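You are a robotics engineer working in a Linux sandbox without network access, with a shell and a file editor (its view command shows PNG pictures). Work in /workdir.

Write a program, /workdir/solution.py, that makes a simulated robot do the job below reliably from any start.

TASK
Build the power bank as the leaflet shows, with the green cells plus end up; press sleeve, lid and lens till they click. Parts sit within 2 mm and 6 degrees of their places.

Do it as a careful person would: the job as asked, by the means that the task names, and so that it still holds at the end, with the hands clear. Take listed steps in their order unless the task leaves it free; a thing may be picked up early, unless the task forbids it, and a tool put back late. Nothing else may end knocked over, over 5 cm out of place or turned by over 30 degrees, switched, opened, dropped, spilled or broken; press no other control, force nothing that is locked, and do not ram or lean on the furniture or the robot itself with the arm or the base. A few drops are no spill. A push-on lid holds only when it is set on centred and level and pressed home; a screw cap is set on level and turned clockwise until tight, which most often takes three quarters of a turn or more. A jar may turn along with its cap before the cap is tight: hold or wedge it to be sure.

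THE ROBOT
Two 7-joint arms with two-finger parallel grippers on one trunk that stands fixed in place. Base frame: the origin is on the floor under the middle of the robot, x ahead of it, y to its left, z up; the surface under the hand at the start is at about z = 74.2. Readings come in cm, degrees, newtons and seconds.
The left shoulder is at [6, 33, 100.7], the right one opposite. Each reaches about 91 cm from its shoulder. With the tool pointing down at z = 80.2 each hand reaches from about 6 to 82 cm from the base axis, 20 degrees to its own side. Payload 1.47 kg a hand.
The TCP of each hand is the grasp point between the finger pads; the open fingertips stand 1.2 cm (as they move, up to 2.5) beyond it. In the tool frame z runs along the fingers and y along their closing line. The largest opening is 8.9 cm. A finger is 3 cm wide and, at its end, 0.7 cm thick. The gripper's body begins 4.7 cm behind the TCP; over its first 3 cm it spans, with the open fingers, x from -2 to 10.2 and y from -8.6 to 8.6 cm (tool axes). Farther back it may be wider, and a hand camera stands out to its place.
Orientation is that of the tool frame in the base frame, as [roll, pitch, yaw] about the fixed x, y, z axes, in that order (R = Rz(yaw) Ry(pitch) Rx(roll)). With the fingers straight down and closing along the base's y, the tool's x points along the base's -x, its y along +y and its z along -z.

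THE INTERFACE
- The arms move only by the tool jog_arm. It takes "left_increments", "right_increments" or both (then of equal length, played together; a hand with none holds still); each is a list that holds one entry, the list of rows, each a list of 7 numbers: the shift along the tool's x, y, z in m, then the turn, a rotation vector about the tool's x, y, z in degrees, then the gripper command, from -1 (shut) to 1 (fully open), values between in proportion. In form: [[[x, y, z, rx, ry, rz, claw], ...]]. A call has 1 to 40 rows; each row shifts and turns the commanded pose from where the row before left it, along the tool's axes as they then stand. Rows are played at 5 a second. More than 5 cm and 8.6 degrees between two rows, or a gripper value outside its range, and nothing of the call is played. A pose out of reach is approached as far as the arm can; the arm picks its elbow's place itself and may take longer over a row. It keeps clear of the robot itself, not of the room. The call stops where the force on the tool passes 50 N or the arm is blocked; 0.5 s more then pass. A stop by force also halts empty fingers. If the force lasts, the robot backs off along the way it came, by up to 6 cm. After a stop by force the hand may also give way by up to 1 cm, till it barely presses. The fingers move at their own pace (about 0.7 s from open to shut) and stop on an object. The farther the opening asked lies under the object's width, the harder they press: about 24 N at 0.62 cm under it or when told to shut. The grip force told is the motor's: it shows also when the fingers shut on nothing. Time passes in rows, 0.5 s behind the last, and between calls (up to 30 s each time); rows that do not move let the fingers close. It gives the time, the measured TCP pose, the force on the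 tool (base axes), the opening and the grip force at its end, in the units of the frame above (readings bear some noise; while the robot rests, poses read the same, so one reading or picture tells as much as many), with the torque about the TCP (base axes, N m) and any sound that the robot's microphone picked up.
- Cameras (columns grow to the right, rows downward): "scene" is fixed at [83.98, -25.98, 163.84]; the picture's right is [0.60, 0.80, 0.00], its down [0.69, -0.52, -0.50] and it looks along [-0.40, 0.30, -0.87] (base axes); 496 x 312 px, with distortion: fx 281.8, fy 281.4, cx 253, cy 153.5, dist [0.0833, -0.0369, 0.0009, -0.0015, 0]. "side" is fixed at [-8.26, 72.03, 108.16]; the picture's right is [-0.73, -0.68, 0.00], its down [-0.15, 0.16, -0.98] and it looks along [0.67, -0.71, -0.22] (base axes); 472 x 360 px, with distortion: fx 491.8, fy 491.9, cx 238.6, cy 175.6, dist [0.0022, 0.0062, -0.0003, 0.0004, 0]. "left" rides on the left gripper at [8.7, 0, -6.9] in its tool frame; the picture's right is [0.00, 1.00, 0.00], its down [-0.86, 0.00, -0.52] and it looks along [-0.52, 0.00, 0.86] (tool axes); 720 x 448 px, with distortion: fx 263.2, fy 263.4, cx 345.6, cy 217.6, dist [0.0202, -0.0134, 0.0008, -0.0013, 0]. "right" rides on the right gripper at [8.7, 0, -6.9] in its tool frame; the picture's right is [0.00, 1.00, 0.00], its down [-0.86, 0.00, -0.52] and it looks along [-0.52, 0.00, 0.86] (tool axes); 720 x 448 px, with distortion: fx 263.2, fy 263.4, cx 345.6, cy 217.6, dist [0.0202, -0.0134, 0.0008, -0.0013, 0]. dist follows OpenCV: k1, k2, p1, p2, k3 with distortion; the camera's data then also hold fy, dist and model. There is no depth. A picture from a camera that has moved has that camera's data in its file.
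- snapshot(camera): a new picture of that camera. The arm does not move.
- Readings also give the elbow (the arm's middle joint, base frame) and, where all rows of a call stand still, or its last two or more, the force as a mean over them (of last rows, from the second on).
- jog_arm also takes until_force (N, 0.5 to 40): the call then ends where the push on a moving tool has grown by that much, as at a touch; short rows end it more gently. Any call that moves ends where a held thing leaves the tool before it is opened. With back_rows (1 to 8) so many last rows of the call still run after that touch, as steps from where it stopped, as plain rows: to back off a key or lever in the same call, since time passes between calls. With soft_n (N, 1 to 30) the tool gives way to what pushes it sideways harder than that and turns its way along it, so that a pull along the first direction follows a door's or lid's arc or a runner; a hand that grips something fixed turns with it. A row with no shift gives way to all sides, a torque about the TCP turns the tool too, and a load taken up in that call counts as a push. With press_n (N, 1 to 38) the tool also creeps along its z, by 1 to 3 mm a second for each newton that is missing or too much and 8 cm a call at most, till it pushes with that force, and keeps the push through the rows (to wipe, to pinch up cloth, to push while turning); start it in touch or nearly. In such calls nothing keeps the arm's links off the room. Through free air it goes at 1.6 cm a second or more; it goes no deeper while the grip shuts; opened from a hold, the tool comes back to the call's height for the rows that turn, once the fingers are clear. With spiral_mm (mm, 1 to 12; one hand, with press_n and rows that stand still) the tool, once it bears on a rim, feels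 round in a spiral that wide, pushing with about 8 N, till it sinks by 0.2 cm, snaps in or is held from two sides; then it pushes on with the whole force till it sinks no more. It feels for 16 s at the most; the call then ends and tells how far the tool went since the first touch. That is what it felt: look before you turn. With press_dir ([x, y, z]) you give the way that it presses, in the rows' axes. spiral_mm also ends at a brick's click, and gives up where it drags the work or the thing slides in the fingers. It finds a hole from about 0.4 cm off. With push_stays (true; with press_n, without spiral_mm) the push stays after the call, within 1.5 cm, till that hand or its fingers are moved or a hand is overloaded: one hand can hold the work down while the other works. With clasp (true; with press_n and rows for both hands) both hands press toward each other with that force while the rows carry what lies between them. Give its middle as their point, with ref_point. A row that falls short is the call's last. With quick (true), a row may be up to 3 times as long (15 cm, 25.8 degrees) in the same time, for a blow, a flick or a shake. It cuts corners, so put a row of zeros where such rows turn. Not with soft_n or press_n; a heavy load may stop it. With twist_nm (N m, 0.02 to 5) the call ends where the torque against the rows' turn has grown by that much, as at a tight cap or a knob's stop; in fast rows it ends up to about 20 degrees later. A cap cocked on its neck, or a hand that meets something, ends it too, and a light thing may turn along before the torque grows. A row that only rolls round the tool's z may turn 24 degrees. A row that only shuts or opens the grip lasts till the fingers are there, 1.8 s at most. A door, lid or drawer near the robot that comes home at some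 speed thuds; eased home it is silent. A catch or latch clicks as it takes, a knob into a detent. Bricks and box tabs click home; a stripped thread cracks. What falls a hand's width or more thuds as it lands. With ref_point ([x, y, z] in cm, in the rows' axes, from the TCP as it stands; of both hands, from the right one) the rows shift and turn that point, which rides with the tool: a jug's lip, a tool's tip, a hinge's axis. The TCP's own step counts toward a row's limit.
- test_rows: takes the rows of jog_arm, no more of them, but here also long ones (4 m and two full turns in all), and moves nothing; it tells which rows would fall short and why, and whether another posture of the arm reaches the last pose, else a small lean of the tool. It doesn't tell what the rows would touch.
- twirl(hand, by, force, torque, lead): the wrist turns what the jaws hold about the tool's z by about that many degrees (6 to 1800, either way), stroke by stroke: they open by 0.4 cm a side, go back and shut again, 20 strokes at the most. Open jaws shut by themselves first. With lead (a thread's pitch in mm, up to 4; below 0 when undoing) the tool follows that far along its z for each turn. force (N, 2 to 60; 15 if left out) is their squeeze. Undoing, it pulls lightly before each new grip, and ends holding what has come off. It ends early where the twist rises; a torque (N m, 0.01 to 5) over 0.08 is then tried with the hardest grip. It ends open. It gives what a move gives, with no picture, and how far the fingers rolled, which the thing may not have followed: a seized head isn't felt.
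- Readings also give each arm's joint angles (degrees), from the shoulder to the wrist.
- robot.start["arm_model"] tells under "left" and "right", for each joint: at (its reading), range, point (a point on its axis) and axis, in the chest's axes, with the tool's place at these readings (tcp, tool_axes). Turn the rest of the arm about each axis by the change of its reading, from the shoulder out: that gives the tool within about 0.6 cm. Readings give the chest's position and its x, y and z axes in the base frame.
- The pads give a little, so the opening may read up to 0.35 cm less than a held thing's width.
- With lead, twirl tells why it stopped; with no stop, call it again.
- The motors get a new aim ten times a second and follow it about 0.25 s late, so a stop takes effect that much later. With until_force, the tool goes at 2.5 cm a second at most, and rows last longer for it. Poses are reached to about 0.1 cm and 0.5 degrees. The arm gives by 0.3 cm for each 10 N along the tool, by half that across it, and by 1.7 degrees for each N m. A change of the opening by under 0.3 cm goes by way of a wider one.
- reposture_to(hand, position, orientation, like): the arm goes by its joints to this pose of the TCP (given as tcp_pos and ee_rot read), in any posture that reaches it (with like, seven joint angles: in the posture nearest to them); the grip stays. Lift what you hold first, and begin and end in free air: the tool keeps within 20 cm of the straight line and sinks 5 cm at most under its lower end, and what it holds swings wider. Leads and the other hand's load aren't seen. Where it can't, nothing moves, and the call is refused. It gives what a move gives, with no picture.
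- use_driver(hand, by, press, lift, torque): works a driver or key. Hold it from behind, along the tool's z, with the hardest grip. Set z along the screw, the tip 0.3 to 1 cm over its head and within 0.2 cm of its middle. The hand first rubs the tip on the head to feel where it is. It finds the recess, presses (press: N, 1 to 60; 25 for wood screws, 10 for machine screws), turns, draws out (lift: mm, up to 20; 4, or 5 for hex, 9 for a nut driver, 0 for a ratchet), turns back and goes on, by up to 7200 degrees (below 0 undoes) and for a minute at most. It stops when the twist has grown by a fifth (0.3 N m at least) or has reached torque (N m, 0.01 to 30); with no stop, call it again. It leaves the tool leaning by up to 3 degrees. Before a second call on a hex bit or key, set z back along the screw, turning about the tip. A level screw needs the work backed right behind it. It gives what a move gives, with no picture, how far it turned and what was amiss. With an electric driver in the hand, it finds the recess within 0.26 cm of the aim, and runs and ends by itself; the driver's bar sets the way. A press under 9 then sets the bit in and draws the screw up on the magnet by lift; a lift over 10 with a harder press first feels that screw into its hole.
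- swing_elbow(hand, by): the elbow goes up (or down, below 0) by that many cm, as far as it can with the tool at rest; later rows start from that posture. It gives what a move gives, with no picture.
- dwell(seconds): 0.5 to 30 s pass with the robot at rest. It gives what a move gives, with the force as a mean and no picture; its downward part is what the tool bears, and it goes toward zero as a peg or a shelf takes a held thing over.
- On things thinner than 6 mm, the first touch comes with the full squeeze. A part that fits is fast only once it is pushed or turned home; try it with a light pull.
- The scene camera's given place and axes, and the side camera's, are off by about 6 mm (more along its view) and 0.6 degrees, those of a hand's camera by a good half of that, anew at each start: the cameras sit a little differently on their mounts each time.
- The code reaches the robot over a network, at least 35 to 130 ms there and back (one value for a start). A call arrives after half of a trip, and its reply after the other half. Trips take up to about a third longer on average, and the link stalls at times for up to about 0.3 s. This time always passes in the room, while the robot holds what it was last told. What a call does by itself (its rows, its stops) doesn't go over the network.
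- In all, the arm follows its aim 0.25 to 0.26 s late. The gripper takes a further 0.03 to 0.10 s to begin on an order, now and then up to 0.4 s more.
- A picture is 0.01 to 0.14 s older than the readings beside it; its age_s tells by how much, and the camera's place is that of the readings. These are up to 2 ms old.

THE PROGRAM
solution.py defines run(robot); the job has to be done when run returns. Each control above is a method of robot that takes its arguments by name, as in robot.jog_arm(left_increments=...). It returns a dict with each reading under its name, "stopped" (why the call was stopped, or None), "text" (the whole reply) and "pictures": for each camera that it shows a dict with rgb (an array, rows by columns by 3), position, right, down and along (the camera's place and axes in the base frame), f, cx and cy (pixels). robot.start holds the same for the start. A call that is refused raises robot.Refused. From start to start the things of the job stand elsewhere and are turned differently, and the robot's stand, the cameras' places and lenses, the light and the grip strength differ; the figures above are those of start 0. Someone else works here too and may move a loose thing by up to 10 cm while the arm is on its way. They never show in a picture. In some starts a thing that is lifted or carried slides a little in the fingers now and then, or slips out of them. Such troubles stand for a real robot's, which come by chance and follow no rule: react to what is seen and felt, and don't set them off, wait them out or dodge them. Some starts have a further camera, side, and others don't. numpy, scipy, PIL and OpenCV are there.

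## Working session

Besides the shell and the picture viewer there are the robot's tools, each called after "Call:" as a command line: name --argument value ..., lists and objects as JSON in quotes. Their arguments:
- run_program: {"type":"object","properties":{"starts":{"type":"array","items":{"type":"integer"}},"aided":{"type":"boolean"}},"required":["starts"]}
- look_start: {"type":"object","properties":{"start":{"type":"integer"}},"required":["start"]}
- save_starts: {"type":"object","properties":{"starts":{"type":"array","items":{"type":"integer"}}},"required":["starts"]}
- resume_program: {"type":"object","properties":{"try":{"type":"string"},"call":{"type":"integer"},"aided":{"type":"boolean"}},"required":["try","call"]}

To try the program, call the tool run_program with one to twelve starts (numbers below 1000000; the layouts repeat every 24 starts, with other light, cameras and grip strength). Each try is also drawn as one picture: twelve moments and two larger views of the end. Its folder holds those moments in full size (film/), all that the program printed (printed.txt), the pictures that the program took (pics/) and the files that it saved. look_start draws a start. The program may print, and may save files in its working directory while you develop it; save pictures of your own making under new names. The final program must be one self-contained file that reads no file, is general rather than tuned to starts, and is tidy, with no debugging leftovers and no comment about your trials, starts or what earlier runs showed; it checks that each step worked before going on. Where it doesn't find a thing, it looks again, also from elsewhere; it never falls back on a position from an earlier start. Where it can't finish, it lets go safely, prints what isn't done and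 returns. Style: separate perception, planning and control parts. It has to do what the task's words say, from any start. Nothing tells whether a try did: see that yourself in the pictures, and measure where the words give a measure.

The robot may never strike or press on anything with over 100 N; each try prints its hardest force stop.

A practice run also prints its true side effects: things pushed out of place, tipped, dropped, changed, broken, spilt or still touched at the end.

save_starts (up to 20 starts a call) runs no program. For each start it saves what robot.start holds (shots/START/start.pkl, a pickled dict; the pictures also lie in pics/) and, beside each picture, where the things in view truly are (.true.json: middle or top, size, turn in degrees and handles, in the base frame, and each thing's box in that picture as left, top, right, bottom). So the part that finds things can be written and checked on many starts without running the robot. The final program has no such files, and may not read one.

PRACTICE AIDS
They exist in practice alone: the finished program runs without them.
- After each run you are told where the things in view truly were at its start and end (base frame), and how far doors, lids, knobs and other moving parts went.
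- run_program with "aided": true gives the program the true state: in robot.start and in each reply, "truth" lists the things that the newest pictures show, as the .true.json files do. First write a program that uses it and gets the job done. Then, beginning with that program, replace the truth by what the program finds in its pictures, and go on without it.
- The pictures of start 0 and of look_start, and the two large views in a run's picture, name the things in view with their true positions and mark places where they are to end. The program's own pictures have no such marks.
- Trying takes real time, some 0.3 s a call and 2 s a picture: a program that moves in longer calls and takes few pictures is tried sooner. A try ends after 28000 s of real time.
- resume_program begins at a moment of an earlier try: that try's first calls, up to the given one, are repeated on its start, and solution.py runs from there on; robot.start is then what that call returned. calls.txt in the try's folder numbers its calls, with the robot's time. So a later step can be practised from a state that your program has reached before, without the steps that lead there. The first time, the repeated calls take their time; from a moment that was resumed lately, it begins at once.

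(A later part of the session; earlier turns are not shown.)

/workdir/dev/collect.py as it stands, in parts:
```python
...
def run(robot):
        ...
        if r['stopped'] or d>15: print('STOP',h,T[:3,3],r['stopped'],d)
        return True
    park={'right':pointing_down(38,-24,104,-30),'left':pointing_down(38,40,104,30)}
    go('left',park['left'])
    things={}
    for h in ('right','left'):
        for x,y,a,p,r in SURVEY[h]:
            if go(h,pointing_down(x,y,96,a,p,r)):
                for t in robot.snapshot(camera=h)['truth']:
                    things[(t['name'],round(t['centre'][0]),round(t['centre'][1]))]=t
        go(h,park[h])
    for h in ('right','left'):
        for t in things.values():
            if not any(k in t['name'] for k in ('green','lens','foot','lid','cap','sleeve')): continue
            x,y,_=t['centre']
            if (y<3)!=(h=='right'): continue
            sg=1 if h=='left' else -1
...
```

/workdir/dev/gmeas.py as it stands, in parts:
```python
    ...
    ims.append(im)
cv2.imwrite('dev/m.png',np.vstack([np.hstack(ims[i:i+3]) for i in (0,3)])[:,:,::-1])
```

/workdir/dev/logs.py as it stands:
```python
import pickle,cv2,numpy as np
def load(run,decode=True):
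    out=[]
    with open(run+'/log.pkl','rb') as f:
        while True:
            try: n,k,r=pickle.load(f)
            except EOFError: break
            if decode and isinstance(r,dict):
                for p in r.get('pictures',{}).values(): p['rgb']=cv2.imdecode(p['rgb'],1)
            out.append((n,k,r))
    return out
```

Call:
run_program --starts '[12,13,14,15,16,17,18,19,20,21,22,23]' --aided true

```text
start 12: the program ran to its end; ended at 77 s after 69 calls; force stops 0; side effects: none; picture: runs/014_start12/film.png
truly, at the start (base frame, cm): power bank foot middle [54.0, -4.3, 76.0], turned -4.0 degrees; green cell middle [40.1, 31.7, 77.4], turned -135.0 degrees; green cell middle [35.7, 12.0, 77.4], turned 153.0 degrees; green cell middle [42.9, 16.9, 77.4], turned -58.0 degrees; green cell middle [66.1, 29.7, 77.4], turned -82.0 degrees; green cell middle [64.0, 19.1, 77.4], turned -144.0 degrees; green cell middle [60.1, 12.9, 77.4], turned -135.0 degrees; yellow contact cap middle [38.7, -1.3, 74.9], turned 173.0 degrees; green charger board middle [43.2, -29.3, 75.2], turned 4.0 degrees; blue sleeve middle [67.2, -1.1, 78.0], turned 82.0 degrees; white top lid middle [42.9, -14.8, 74.7], turned 172.0 degrees; orange torch lens middle [60.3, 3.5, 74.9], turned 61.0 degrees; rusty cell middle [49.1, 18.1, 77.9], turned -90.0 degrees; rusty cell middle [53.9, 22.9, 77.9], turned -90.0 degrees; parts stand middle [46.0, -25.1, 74.8], turned -108.0 degrees; cell rack middle [51.5, 20.5, 75.3], turned -90.0 degrees
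truly, at the end (base frame, cm): power bank foot middle [54.0, -4.3, 76.0], turned -4.0 degrees; green cell middle [40.1, 31.7, 77.4], turned -135.0 degrees; green cell middle [35.7, 12.0, 77.4], turned 153.0 degrees; green cell middle [42.9, 16.9, 77.4], turned -58.0 degrees; green cell middle [66.1, 29.7, 77.4], turned -82.0 degrees; green cell middle [64.0, 19.1, 77.4], turned -144.0 degrees; green cell middle [60.1, 12.9, 77.4], turned -135.0 degrees; yellow contact cap middle [38.7, -1.3, 74.9], turned 173.0 degrees; green charger board middle [43.2, -29.3, 75.2], turned 4.0 degrees; blue sleeve middle [67.2, -1.1, 78.0], turned 82.0 degrees; white top lid middle [42.9, -14.8, 74.7], turned 172.0 degrees; orange torch lens middle [60.3, 3.5, 74.9], turned 61.0 degrees; parts stand middle [46.0, -25.1, 74.8], turned -108.0 degrees; cross screwdriver middle [49.5, 40.0, 75.5], turned 0.0 degrees; blue face plate middle [49.5, 52.0, 74.6], turned 0.0 degrees; rusty cell middle [53.9, 22.9, 77.9], turned -90.0 degrees

start 13: the program ran to its end; ended at 80 s after 69 calls; force stops 0; side effects: none; picture: runs/014_start13/film.png
truly, at the start (base frame, cm): power bank foot middle [48.6, 3.1, 76.0], turned -98.0 degrees; green cell middle [47.7, 17.2, 77.4], turned -115.0 degrees; green cell middle [57.1, 27.9, 77.9], turned -99.0 degrees; green cell middle [40.5, -16.5, 77.4], turned -110.0 degrees; green cell middle [73.0, 19.0, 77.4], turned -34.0 degrees; green cell middle [61.1, 22.4, 77.9], turned -99.0 degrees; green cell middle [61.8, 4.3, 77.4], turned 12.0 degrees; yellow contact cap middle [39.1, -27.6, 74.9], turned 55.0 degrees; green charger board middle [62.3, -18.8, 74.8], turned 154.0 degrees; blue sleeve middle [40.0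, -4.3, 78.0], turned 75.0 degrees; white top lid middle [59.5, -3.5, 74.7], turned 25.0 degrees; orange torch lens middle [65.0, 11.2, 74.9], turned 25.0 degrees; parts stand middle [48.5, -25.0, 74.8], turned -90.0 degrees; rusty cell middle [56.4, 23.2, 77.9], turned -99.0 degrees; rusty cell middle [61.9, 27.2, 77.9], turned -99.0 degrees; cell rack middle [59.1, 25.2, 75.3], turned -99.0 degrees
truly, at the end (base frame, cm): power bank foot middle [48.6, 3.1, 76.0], turned -98.0 degrees; green cell middle [47.7, 17.2, 77.4], turned -115.0 degrees; green cell middle [57.1, 27.9, 77.9], turned -99.0 degrees; green cell middle [40.5, -16.5, 77.4], turned -110.0 degrees; green cell middle [73.0, 19.0, 77.4], turned -34.0 degrees; green cell middle [61.1, 22.4, 77.9], turned -99.0 degrees; green cell middle [61.8, 4.3, 77.4], turned 12.0 degrees; yellow contact cap middle [39.1, -27.6, 74.9], turned 55.0 degrees; green charger board middle [62.3, -18.8, 74.8], turned 154.0 degrees; blue sleeve middle [40.0, -4.3, 78.0], turned 75.0 degrees; white top lid middle [59.5, -3.5, 74.7], turned 25.0 degrees; orange torch lens middle [65.0, 11.2, 74.9], turned 25.0 degrees; parts stand middle [48.5, -25.0, 74.8], turned -90.0 degrees; cross screwdriver middle [54.5, 40.0, 75.5], turned 0.0 degrees; rusty cell middle [56.4, 23.2, 77.9], turned -99.0 degrees; blue face plate middle [54.5, 52.0, 74.6], turned 0.0 degrees

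start 14: the program ran to its end; ended at 79 s after 69 calls; force stops 0; side effects: none; picture: runs/014_start14/film.png
truly, at the start (base frame, cm): power bank foot middle [54.0, -4.2, 76.0], turned -29.0 degrees; green cell middle [45.4, 25.5, 77.4], turned 130.0 degrees; green cell middle [53.1, 14.7, 77.9], turned -84.0 degrees; green cell middle [45.0, 8.6, 77.4], turned 29.0 degrees; green cell middle [67.2, 21.4, 77.4], turned -30.0 degrees; green cell middle [65.5, 14.5, 77.4], turned 76.0 degrees; green cell middle [67.9, 0.7, 77.4], turned -29.0 degrees; yellow contact cap middle [72.3, -28.6, 74.9], turned -96.0 degrees; green charger board middle [48.9, -33.1, 75.1], turned 50.0 degrees; blue sleeve middle [42.8, -1.3, 78.0], turned 137.0 degrees; white top lid middle [61.9, -19.1, 74.7], turned 179.0 degrees; orange torch lens middle [56.1, -13.4, 74.9], turned 8.0 degrees; rusty cell middle [53.6, 9.9, 77.9], turned -84.0 degrees; rusty cell middle [57.9, 15.2, 77.9], turned -84.0 degrees; cell rack middle [55.7, 12.5, 75.3], turned -84.0 degrees; cross screwdriver middle [54.5, 35.0, 75.5], turned 0.0 degrees
truly, at the end (base frame, cm): power bank foot middle [54.0, -4.2, 76.0], turned -29.0 degrees; green cell middle [45.4, 25.5, 77.4], turned 130.0 degrees; green cell middle [53.1, 14.7, 77.9], turned -84.0 degrees; green cell middle [45.0, 8.6, 77.4], turned 29.0 degrees; green cell middle [67.2, 21.4, 77.4], turned -30.0 degrees; green cell middle [65.5, 14.5, 77.4], turned 76.0 degrees; green cell middle [67.9, 0.7, 77.4], turned -29.0 degrees; yellow contact cap middle [72.3, -28.6, 74.9], turned -96.0 degrees; green charger board middle [48.9, -33.1, 75.1], turned 50.0 degrees; blue sleeve middle [42.8, -1.3, 78.0],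 turned 137.0 degrees; white top lid middle [61.9, -19.1, 74.7], turned 179.0 degrees; orange torch lens middle [56.1, -13.4, 74.9], turned 8.0 degrees; parts stand middle [44.5, -31.9, 74.8], turned -125.0 degrees; cross screwdriver middle [54.5, 35.0, 75.5], turned 0.0 degrees; blue face plate middle [54.5, 47.0, 74.6], turned 0.0 degrees; rusty cell middle [57.9, 15.2, 77.9], turned -84.0 degrees

start 15: the program ran to its end; ended at 81 s after 69 calls; force stops 0; side effects: none; picture: runs/014_start15/film.png
truly, at the start (base frame, cm): power bank foot middle [70.0, -23.3, 76.0], turned -75.0 degrees; green cell middle [48.3, 33.9, 77.4], turned -69.0 degrees; green cell middle [48.0, 28.8, 77.4], turned 162.0 degrees; green cell middle [69.4, -16.0, 77.4], turned 109.0 degrees; green cell middle [77.6, 37.5, 77.4], turned 78.0 degrees; green cell middle [67.4, 11.5, 77.4], turned -108.0 degrees; green cell middle [76.4, 0.8, 77.4], turned -120.0 degrees; yellow contact cap middle [50.2, 15.7, 74.9], turned 172.0 degrees; green charger board middle [46.6, 3.8, 74.8], turned -90.0 degrees; blue sleeve middle [64.9, -2.2, 78.0], turned 10.0 degrees; white top lid middle [61.3, 7.8, 74.7], turned 102.0 degrees; orange torch lens middle [73.1, 15.5, 74.9], turned -79.0 degrees; parts stand middle [53.5, -20.0, 74.8], turned -90.0 degrees; rusty cell middle [59.1, 23.1, 77.9], turned -90.0 degrees; cell rack middle [61.5, 25.5, 75.3], turned -90.0 degrees; rusty cell middle [63.9, 27.9, 77.9], turned -90.0 degrees
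truly, at the end (base frame, cm): power bank foot middle [70.0, -23.3, 76.0], turned -75.0 degrees; green cell middle [48.3, 33.9, 77.4], turned -69.0 degrees; green cell middle [48.0, 28.8, 77.4], turned 162.0 degrees; green cell middle [69.4, -16.0, 77.4], turned 109.0 degrees; green cell middle [77.6, 37.5, 77.4], turned 78.0 degrees; green cell middle [67.4, 11.5, 77.4], turned -108.0 degrees; green cell middle [76.4, 0.8, 77.4], turned -120.0 degrees; yellow contact cap middle [50.2, 15.7, 74.9], turned 172.0 degrees; green charger board middle [46.6, 3.8, 74.8], turned -90.0 degrees; blue sleeve middle [64.9, -2.2, 78.0], turned 10.0 degrees; white top lid middle [61.3, 7.8, 74.7], turned 102.0 degrees; orange torch lens middle [73.1, 15.5, 74.9], turned -79.0 degrees; parts stand middle [53.5, -20.0, 74.8], turned -90.0 degrees; cross screwdriver middle [59.5, 45.0, 75.5], turned 0.0 degrees; rusty cell middle [59.1, 23.1, 77.9], turned -90.0 degrees; rusty cell middle [63.9, 27.9, 77.9], turned -90.0 degrees

start 16: the program ran to its end; ended at 81 s after 69 calls; force stops 0; side effects: none; picture: runs/014_start16/film.png
truly, at the start (base frame, cm): power bank foot middle [46.8, 5.5, 76.0], turned -11.0 degrees; green cell middle [46.8, 35.4, 77.4], turned 116.0 degrees; green cell middle [41.8, 31.1, 77.4], turned -21.0 degrees; green cell middle [40.2, 23.6, 77.4], turned 70.0 degrees; green cell middle [62.5, 32.2, 77.4], turned 145.0 degrees; green cell middle [58.3, 13.6, 77.4], turned 163.0 degrees; green cell middle [70.6, -0.9, 77.4], turned -14.0 degrees; yellow contact cap middle [61.8, -28.2, 74.8], turned 36.0 degrees; green charger board middle [48.0, -26.5, 75.4], turned 27.0 degrees; blue sleeve middle [68.0, 10.3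, 78.0], turned -158.0 degrees; white top lid middle [57.7, -11.2, 74.7], turned 63.0 degrees; orange torch lens middle [52.8, -2.8, 74.9], turned -156.0 degrees; rusty cell middle [47.4, 22.4, 77.9], turned -95.0 degrees; parts stand middle [45.8, -23.1, 74.8], turned -73.0 degrees; rusty cell middle [52.6, 26.8, 77.9], turned -95.0 degrees; cell rack middle [50.0, 24.6, 75.3], turned -95.0 degrees
truly, at the end (base frame, cm): power bank foot middle [46.8, 5.5, 76.0], turned -11.0 degrees; green cell middle [46.8, 35.4, 77.4], turned 116.0 degrees; green cell middle [41.8, 31.1, 77.4], turned -21.0 degrees; green cell middle [40.2, 23.6, 77.4], turned 70.0 degrees; green cell middle [62.5, 32.2, 77.4], turned 145.0 degrees; green cell middle [58.3, 13.6, 77.4], turned 163.0 degrees; green cell middle [70.6, -0.9, 77.4], turned -14.0 degrees; yellow contact cap middle [61.8, -28.2, 74.8], turned 36.0 degrees; green charger board middle [48.0, -26.5, 75.4], turned 27.0 degrees; blue sleeve middle [68.0, 10.3, 78.0], turned -158.0 degrees; white top lid middle [57.7, -11.2, 74.7], turned 63.0 degrees; orange torch lens middle [52.8, -2.8, 74.9], turned -156.0 degrees; parts stand middle [45.8, -23.1, 74.8], turned -73.0 degrees; cross screwdriver middle [49.5, 45.0, 75.5], turned 0.0 degrees; rusty cell middle [52.6, 26.8, 77.9], turned -95.0 degrees; rusty cell middle [47.4, 22.4, 77.9], turned -95.0 degrees

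start 17: the program ran to its end; ended at 84 s after 69 calls; force stops 0; side effects: none; picture: runs/014_start17/film.png
truly, at the start (base frame, cm): power bank foot middle [56.9, -3.4, 76.0], turned -85.0 degrees; green cell middle [45.2, 28.2, 77.4], turned 129.0 degrees; green cell middle [41.2, 16.1, 75.1], turned -96.0 degrees; green cell middle [64.2, -11.3, 77.4], turned 67.0 degrees; green cell middle [58.1, 27.7, 77.4], turned -102.0 degrees; green cell middle [70.4, 14.6, 77.4], turned 41.0 degrees; green cell middle [60.5, 5.2, 77.4], turned 147.0 degrees; yellow contact cap middle [69.5, 1.2, 74.9], turned -13.0 degrees; green charger board middle [44.6, -2.6, 74.8], turned -160.0 degrees; blue sleeve middle [59.8, -24.3, 78.0], turned -92.0 degrees; white top lid middle [74.0, -8.6, 74.7], turned 81.0 degrees; orange torch lens middle [47.5, -9.7, 74.9], turned -10.0 degrees; parts stand middle [48.5, -30.0, 74.8], turned -90.0 degrees; rusty cell middle [47.9, 11.8, 77.9], turned -88.0 degrees; rusty cell middle [52.5, 16.8, 77.9], turned -88.0 degrees; cell rack middle [50.2, 14.3, 75.3], turned -88.0 degrees
truly, at the end (base frame, cm): power bank foot middle [56.9, -3.4, 76.0], turned -85.0 degrees; green cell middle [45.2, 28.2, 77.4], turned 129.0 degrees; green cell middle [41.2, 16.1, 75.1], turned -96.0 degrees; green cell middle [64.2, -11.3, 77.4], turned 67.0 degrees; green cell middle [58.1, 27.7, 77.4], turned -102.0 degrees; green cell middle [70.4, 14.6, 77.4], turned 41.0 degrees; green cell middle [60.5, 5.2, 77.4], turned 147.0 degrees; yellow contact cap middle [69.5, 1.2, 74.9], turned -13.0 degrees; green charger board middle [44.6, -2.6, 74.8], turned -160.0 degrees; blue sleeve middle [59.8, -24.3, 78.0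], turned -92.0 degrees; white top lid middle [74.0, -8.6, 74.7], turned 81.0 degrees; orange torch lens middle [47.5, -9.7, 74.9], turned -10.0 degrees; parts stand middle [48.5, -30.0, 74.8], turned -90.0 degrees; cross screwdriver middle [54.5, 35.0, 75.5], turned 0.0 degrees; blue face plate middle [54.5, 47.0, 74.6], turned 0.0 degrees; rusty cell middle [52.5, 16.8, 77.9], turned -88.0 degrees

start 18: the program ran to its end; ended at 79 s after 69 calls; force stops 0; side effects: none; picture: runs/014_start18/film.png
truly, at the start (base frame, cm): power bank foot middle [52.1, 2.9, 76.0], turned 24.0 degrees; green cell middle [58.6, 20.0, 77.4], turned 116.0 degrees; green cell middle [58.2, 12.3, 77.4], turned 63.0 degrees; green cell middle [67.2, -5.0, 77.4], turned -85.0 degrees; green cell middle [75.6, 16.4, 77.4], turned 44.0 degrees; green cell middle [78.7, -0.2, 77.4], turned -130.0 degrees; green cell middle [73.4, -20.1, 77.4], turned 62.0 degrees; yellow contact cap middle [63.1, -18.0, 74.9], turned -10.0 degrees; green charger board middle [64.7, -19.0, 76.2], turned 115.0 degrees; blue sleeve middle [80.5, -27.5, 78.0], turned -77.0 degrees; white top lid middle [70.2, -36.6, 74.7], turned -98.0 degrees; orange torch lens middle [72.1, -14.8, 74.9], turned -128.0 degrees; rusty cell middle [64.1, 8.1, 77.9], turned -90.0 degrees; parts stand middle [58.5, -35.0, 74.8], turned -90.0 degrees; rusty cell middle [68.9, 12.9, 77.9], turned -90.0 degrees; cell rack middle [66.5, 10.5, 75.3], turned -90.0 degrees
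truly, at the end (base frame, cm): power bank foot middle [52.1, 2.9, 76.0], turned 24.0 degrees; green cell middle [58.6, 20.0, 77.4], turned 116.0 degrees; green cell middle [58.2, 12.3, 77.4], turned 63.0 degrees; green cell middle [67.2, -5.0, 77.4], turned -85.0 degrees; green cell middle [75.6, 16.4, 77.4], turned 44.0 degrees; green cell middle [78.7, -0.2, 77.4], turned -130.0 degrees; green cell middle [73.4, -20.1, 77.4], turned 62.0 degrees; yellow contact cap middle [63.1, -18.0, 74.9], turned -10.0 degrees; green charger board middle [64.7, -19.0, 76.2], turned 115.0 degrees; blue sleeve middle [80.5, -27.5, 78.0], turned -77.0 degrees; white top lid middle [70.2, -36.6, 74.7], turned -98.0 degrees; orange torch lens middle [72.1, -14.8, 74.9], turned -128.0 degrees; parts stand middle [58.5, -35.0, 74.8], turned -90.0 degrees; cross screwdriver middle [64.5, 30.0, 75.5], turned 0.0 degrees; blue face plate middle [64.5, 42.0, 74.6], turned 0.0 degrees; screw rack middle [53.0, 69.5, 74.6], turned -90.0 degrees

start 19: the program ran to its end; ended at 84 s after 69 calls; force stops 0; side effects: none; picture: runs/014_start19/film.png
truly, at the start (base frame, cm): power bank foot middle [59.2, 1.5, 76.0], turned -90.0 degrees; green cell middle [46.6, 27.6, 77.4], turned -149.0 degrees; green cell middle [38.7, 10.9, 77.4], turned 154.0 degrees; green cell middle [45.7, -2.2, 77.4], turned 170.0 degrees; green cell middle [65.8, 22.4, 77.4], turned 4.0 degrees; green cell middle [59.4, 15.6, 77.9], turned -90.0 degrees; green cell middle [71.4, -15.1, 77.4], turned -88.0 degrees; yellow contact cap middle [59.0, -24.2, 74.9], turned 27.0 degrees; green charger board middle [70.2, 2.8, 74.8], turned -74.0 degrees; blue sleeve middle [58.4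, -12.0, 78.0], turned -144.0 degrees; white top lid middle [66.7, -35.2, 74.7], turned -82.0 degrees; orange torch lens middle [72.9, 15.7, 74.9], turned 177.0 degrees; rusty cell middle [54.6, 15.6, 77.9], turned -90.0 degrees; parts stand middle [48.5, -30.0, 74.8], turned -90.0 degrees; rusty cell middle [59.4, 20.4, 77.9], turned -90.0 degrees; cell rack middle [57.0, 18.0, 75.3], turned -90.0 degrees
truly, at the end (base frame, cm): power bank foot middle [59.2, 1.5, 76.0], turned -90.0 degrees; green cell middle [46.6, 27.6, 77.4], turned -149.0 degrees; green cell middle [38.7, 10.9, 77.4], turned 154.0 degrees; green cell middle [45.7, -2.2, 77.4], turned 170.0 degrees; green cell middle [65.8, 22.4, 77.4], turned 4.0 degrees; green cell middle [59.4, 15.6, 77.9], turned -90.0 degrees; green cell middle [71.4, -15.1, 77.4], turned -88.0 degrees; yellow contact cap middle [59.0, -24.2, 74.9], turned 27.0 degrees; green charger board middle [70.2, 2.8, 74.8], turned -74.0 degrees; blue sleeve middle [58.4, -12.0, 78.0], turned -144.0 degrees; white top lid middle [66.7, -35.2, 74.7], turned -82.0 degrees; orange torch lens middle [72.9, 15.7, 74.9], turned 177.0 degrees; parts stand middle [48.5, -30.0, 74.8], turned -90.0 degrees; cross screwdriver middle [54.5, 35.0, 75.5], turned 0.0 degrees; blue face plate middle [54.5, 47.0, 74.6], turned 0.0 degrees; rusty cell middle [59.4, 20.4, 77.9], turned -90.0 degrees

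start 20: the program ran to its end; ended at 78 s after 69 calls; force stops 0; side effects: none; picture: runs/014_start20/film.png
truly, at the start (base frame, cm): power bank foot middle [48.9, -13.6, 76.0], turned 107.0 degrees; green cell middle [44.5, 32.2, 77.4], turned -55.0 degrees; green cell middle [48.2, 20.5, 77.4], turned -3.0 degrees; green cell middle [53.6, -5.6, 77.4], turned 87.0 degrees; green cell middle [70.4, 21.7, 77.4], turned 57.0 degrees; green cell middle [59.9, 1.4, 77.4], turned -44.0 degrees; green cell middle [64.3, 1.5, 77.4], turned -62.0 degrees; yellow contact cap middle [39.4, -20.2, 74.9], turned -55.0 degrees; green charger board middle [61.3, -17.6, 74.8], turned -117.0 degrees; blue sleeve middle [41.7, 6.5, 78.0], turned 148.0 degrees; white top lid middle [72.6, -23.5, 74.7], turned -89.0 degrees; orange torch lens middle [51.0, 4.0, 74.9], turned -162.0 degrees; rusty cell middle [54.1, 18.1, 77.9], turned -90.0 degrees; rusty cell middle [58.9, 22.9, 77.9], turned -90.0 degrees; cell rack middle [56.5, 20.5, 75.3], turned -90.0 degrees; parts stand middle [48.5, -25.0, 74.8], turned -90.0 degrees
truly, at the end (base frame, cm): power bank foot middle [48.9, -13.6, 76.0], turned 107.0 degrees; green cell middle [44.5, 32.2, 77.4], turned -55.0 degrees; green cell middle [48.2, 20.5, 77.4], turned -3.0 degrees; green cell middle [53.6, -5.6, 77.4], turned 87.0 degrees; green cell middle [70.4, 21.7, 77.4], turned 57.0 degrees; green cell middle [59.9, 1.4, 77.4], turned -44.0 degrees; green cell middle [64.3, 1.5, 77.4], turned -62.0 degrees; yellow contact cap middle [39.4, -20.2, 74.9], turned -55.0 degrees; green charger board middle [61.3, -17.6, 74.8], turned -117.0 degrees; blue sleeve middle [41.7, 6.5, 78.0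], turned 148.0 degrees; white top lid middle [72.6, -23.5, 74.7], turned -89.0 degrees; orange torch lens middle [51.0, 4.0, 74.9], turned -162.0 degrees; parts stand middle [48.5, -25.0, 74.8], turned -90.0 degrees; cross screwdriver middle [54.5, 40.0, 75.5], turned 0.0 degrees; blue face plate middle [54.5, 52.0, 74.6], turned 0.0 degrees; rusty cell middle [58.9, 22.9, 77.9], turned -90.0 degrees

start 21: the program ran to its end; ended at 77 s after 69 calls; force stops 0; side effects: none; picture: runs/014_start21/film.png
truly, at the start (base frame, cm): power bank foot middle [55.9, -6.1, 76.0], turned -45.0 degrees; green cell middle [53.0, 29.8, 77.4], turned -176.0 degrees; green cell middle [59.7, 20.0, 77.9], turned -98.0 degrees; green cell middle [55.7, -16.0, 77.4], turned -115.0 degrees; green cell middle [68.7, 35.2, 77.2], turned -38.0 degrees; green cell middle [81.1, 9.1, 77.4], turned -103.0 degrees; green cell middle [61.5, 3.7, 77.4], turned 17.0 degrees; yellow contact cap middle [66.5, -11.3, 74.9], turned -138.0 degrees; green charger board middle [46.3, -19.6, 75.1], turned -57.0 degrees; blue sleeve middle [48.6, 6.7, 78.0], turned 135.0 degrees; white top lid middle [66.8, -28.7, 74.7], turned 65.0 degrees; orange torch lens middle [69.0, 1.1, 74.9], turned -81.0 degrees; rusty cell middle [59.0, 15.3, 77.9], turned -98.0 degrees; rusty cell middle [64.4, 19.3, 77.9], turned -98.0 degrees; cell rack middle [61.7, 17.3, 75.3], turned -98.0 degrees; parts stand middle [49.8, -23.9, 74.8], turned -125.0 degrees
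truly, at the end (base frame, cm): power bank foot middle [55.9, -6.1, 76.0], turned -45.0 degrees; green cell middle [53.0, 29.8, 77.4], turned -176.0 degrees; green cell middle [59.7, 20.0, 77.9], turned -98.0 degrees; green cell middle [55.7, -16.0, 77.4], turned -115.0 degrees; green cell middle [68.7, 35.2, 77.2], turned -38.0 degrees; green cell middle [81.1, 9.1, 77.4], turned -103.0 degrees; green cell middle [61.5, 3.7, 77.4], turned 17.0 degrees; yellow contact cap middle [66.5, -11.3, 74.9], turned -138.0 degrees; green charger board middle [46.3, -19.6, 75.1], turned -57.0 degrees; blue sleeve middle [48.6, 6.7, 78.0], turned 135.0 degrees; white top lid middle [66.8, -28.7, 74.7], turned 65.0 degrees; orange torch lens middle [69.0, 1.1, 74.9], turned -81.0 degrees; parts stand middle [49.8, -23.9, 74.8], turned -125.0 degrees; cross screwdriver middle [59.5, 40.0, 75.5], turned 0.0 degrees; blue face plate middle [59.5, 52.0, 74.6], turned 0.0 degrees; rusty cell middle [59.0, 15.3, 77.9], turned -98.0 degrees

start 22: the program ran to its end; ended at 85 s after 69 calls; force stops 0; side effects: none; picture: runs/014_start22/film.png
truly, at the start (base frame, cm): power bank foot middle [68.8, -2.8, 76.0], turned 114.0 degrees; green cell middle [52.4, 31.9, 76.2], turned -113.0 degrees; green cell middle [47.9, 22.2, 77.4], turned 147.0 degrees; green cell middle [46.1, -21.0, 77.4], turned -156.0 degrees; green cell middle [70.0, 33.2, 74.9], turned 8.0 degrees; green cell middle [64.8, 10.1, 77.4], turned -24.0 degrees; green cell middle [61.7, 2.2, 77.4], turned 168.0 degrees; yellow contact cap middle [40.9, 11.0, 74.9], turned 141.0 degrees; green charger board middle [67.1, -38.2, 74.8], turned 66.0 degrees; blue sleeve middle [54.0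, -4.3, 78.0], turned -74.0 degrees; white top lid middle [55.2, -17.5, 74.7], turned 34.0 degrees; orange torch lens middle [45.5, -15.1, 74.9], turned -10.0 degrees; rusty cell middle [54.1, 13.1, 77.9], turned -90.0 degrees; rusty cell middle [58.9, 17.9, 77.9], turned -90.0 degrees; cell rack middle [56.5, 15.5, 75.3], turned -90.0 degrees; cross screwdriver middle [54.5, 35.0, 75.5], turned 0.0 degrees
truly, at the end (base frame, cm): power bank foot middle [68.8, -2.8, 76.0], turned 114.0 degrees; green cell middle [52.4, 31.9, 76.2], turned -113.0 degrees; green cell middle [47.9, 22.2, 77.4], turned 147.0 degrees; green cell middle [46.1, -21.0, 77.4], turned -156.0 degrees; green cell middle [70.0, 33.2, 74.9], turned 8.0 degrees; green cell middle [64.8, 10.1, 77.4], turned -24.0 degrees; green cell middle [61.7, 2.2, 77.4], turned 168.0 degrees; yellow contact cap middle [40.9, 11.0, 74.9], turned 141.0 degrees; green charger board middle [67.1, -38.2, 74.8], turned 66.0 degrees; blue sleeve middle [54.0, -4.3, 78.0], turned -74.0 degrees; white top lid middle [55.2, -17.5, 74.7], turned 34.0 degrees; orange torch lens middle [45.5, -15.1, 74.9], turned -10.0 degrees; parts stand middle [48.5, -30.0, 74.8], turned -90.0 degrees; cross screwdriver middle [54.5, 35.0, 75.5], turned 0.0 degrees; blue face plate middle [54.5, 47.0, 74.6], turned 0.0 degrees; rusty cell middle [58.9, 17.9, 77.9], turned -90.0 degrees

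start 23: the program ran to its end; ended at 87 s after 69 calls; force stops 0; side effects: none; picture: runs/014_start23/film.png
truly, at the start (base frame, cm): power bank foot middle [60.5, 10.2, 76.0], turned -173.0 degrees; green cell middle [71.7, 41.8, 74.9], turned 176.0 degrees; green cell middle [48.5, 26.6, 77.4], turned -91.0 degrees; green cell middle [48.4, -2.6, 77.4], turned -69.0 degrees; green cell middle [72.8, 33.4, 77.4], turned -171.0 degrees; green cell middle [81.0, 13.1, 77.4], turned 89.0 degrees; green cell middle [70.7, 25.0, 77.4], turned 78.0 degrees; yellow contact cap middle [48.1, 4.4, 74.9], turned 4.0 degrees; green charger board middle [57.3, -5.2, 74.8], turned 103.0 degrees; blue sleeve middle [74.0, 9.4, 78.0], turned 173.0 degrees; white top lid middle [69.9, -21.5, 74.7], turned -39.0 degrees; orange torch lens middle [67.7, -11.3, 74.9], turned -5.0 degrees; rusty cell middle [59.1, 23.1, 77.9], turned -90.0 degrees; parts stand middle [53.5, -20.0, 74.8], turned -90.0 degrees; rusty cell middle [63.9, 27.9, 77.9], turned -90.0 degrees; cell rack middle [61.5, 25.5, 75.3], turned -90.0 degrees
truly, at the end (base frame, cm): power bank foot middle [60.5, 10.2, 76.0], turned -173.0 degrees; green cell middle [71.7, 41.8, 74.9], turned 176.0 degrees; green cell middle [48.5, 26.6, 77.4], turned -91.0 degrees; green cell middle [48.4, -2.6, 77.4], turned -69.0 degrees; green cell middle [72.8, 33.4, 77.4], turned -171.0 degrees; green cell middle [81.0, 13.1, 77.4], turned 89.0 degrees; green cell middle [70.7, 25.0, 77.4], turned 78.0 degrees; yellow contact cap middle [48.1, 4.4, 74.9], turned 4.0 degrees; green charger board middle [57.3, -5.2, 74.8], turned 103.0 degrees; blue sleeve middle [74.0, 9.4, 78.0], turned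 173.0 degrees; white top lid middle [69.9, -21.5, 74.7], turned -39.0 degrees; orange torch lens middle [67.7, -11.3, 74.9], turned -5.0 degrees; parts stand middle [53.5, -20.0, 74.8], turned -90.0 degrees; cross screwdriver middle [59.5, 45.0, 75.5], turned 0.0 degrees; rusty cell middle [59.1, 23.1, 77.9], turned -90.0 degrees; rusty cell middle [63.9, 27.9, 77.9], turned -90.0 degrees
```

```bash
cd /workdir && cat >> dev/logs.py <<'E'
import glob
def rundir(s): return ('runs/013_start%d' if s<12 else 'runs/014_start%d')%s
def shots(run):
    """list of (cam,picture,readings,truth)"""
    L=load(run); out=[]; last=L[0][2]
    for n,k,r in L[1:]:
        if not isinstance(r,dict): continue
        if n=='snapshot':
            c=k['camera']; out.append((c,r['pictures'][c],r if c+'_tcp_pos' in r else last,r.get('truth')))
        else: last=r
    return out
def truth(sh):
    T={}
    for s in sh:
        for t in s[3] or []: T[(t['name'],round(t['centre'][0]*2),round(t['centre'][1]*2))]=t
    return list(T.values())
def montage(ims,path,n,size=None):
    if size: ims=[cv2.resize(i,size,interpolation=cv2.INTER_AREA if size[0]<ims[0].shape[1] else cv2.INTER_CUBIC) for i in ims]
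    ims=list(ims)+[ims[0]*0]*(-len(ims)%n)
    cv2.imwrite(path,np.vstack([np.hstack(ims[i:i+n]) for i in range(0,len(ims),n)])[:,:,::-1])
E
python3 - <<'E'
import sys; sys.path.insert(0,'dev')
from logs import *
L=load(rundir(0)); print([ (n,list(r.keys())) for n,k,r in L if n=='snapshot'][0])
ims=[]
for s in range(24):
    sh=shots(rundir(s))
    for c,i in (('right',3),('left',3)):
        p=[x for x in sh if x[0]==c][i if s>=12 else 6][1]
        im=np.ascontiguousarray(p['rgb'][::-1,::-1]); cv2.putText(im,f'{s}{c[0]}',(300,40),0,1.3,(255,0,0),3); ims.append(im)
montage(ims,'dev/m.png',6,(300,187))
E
```

```text
('snapshot', ['stopped', 'text', 'taken', 'truth', 'pictures'])
```

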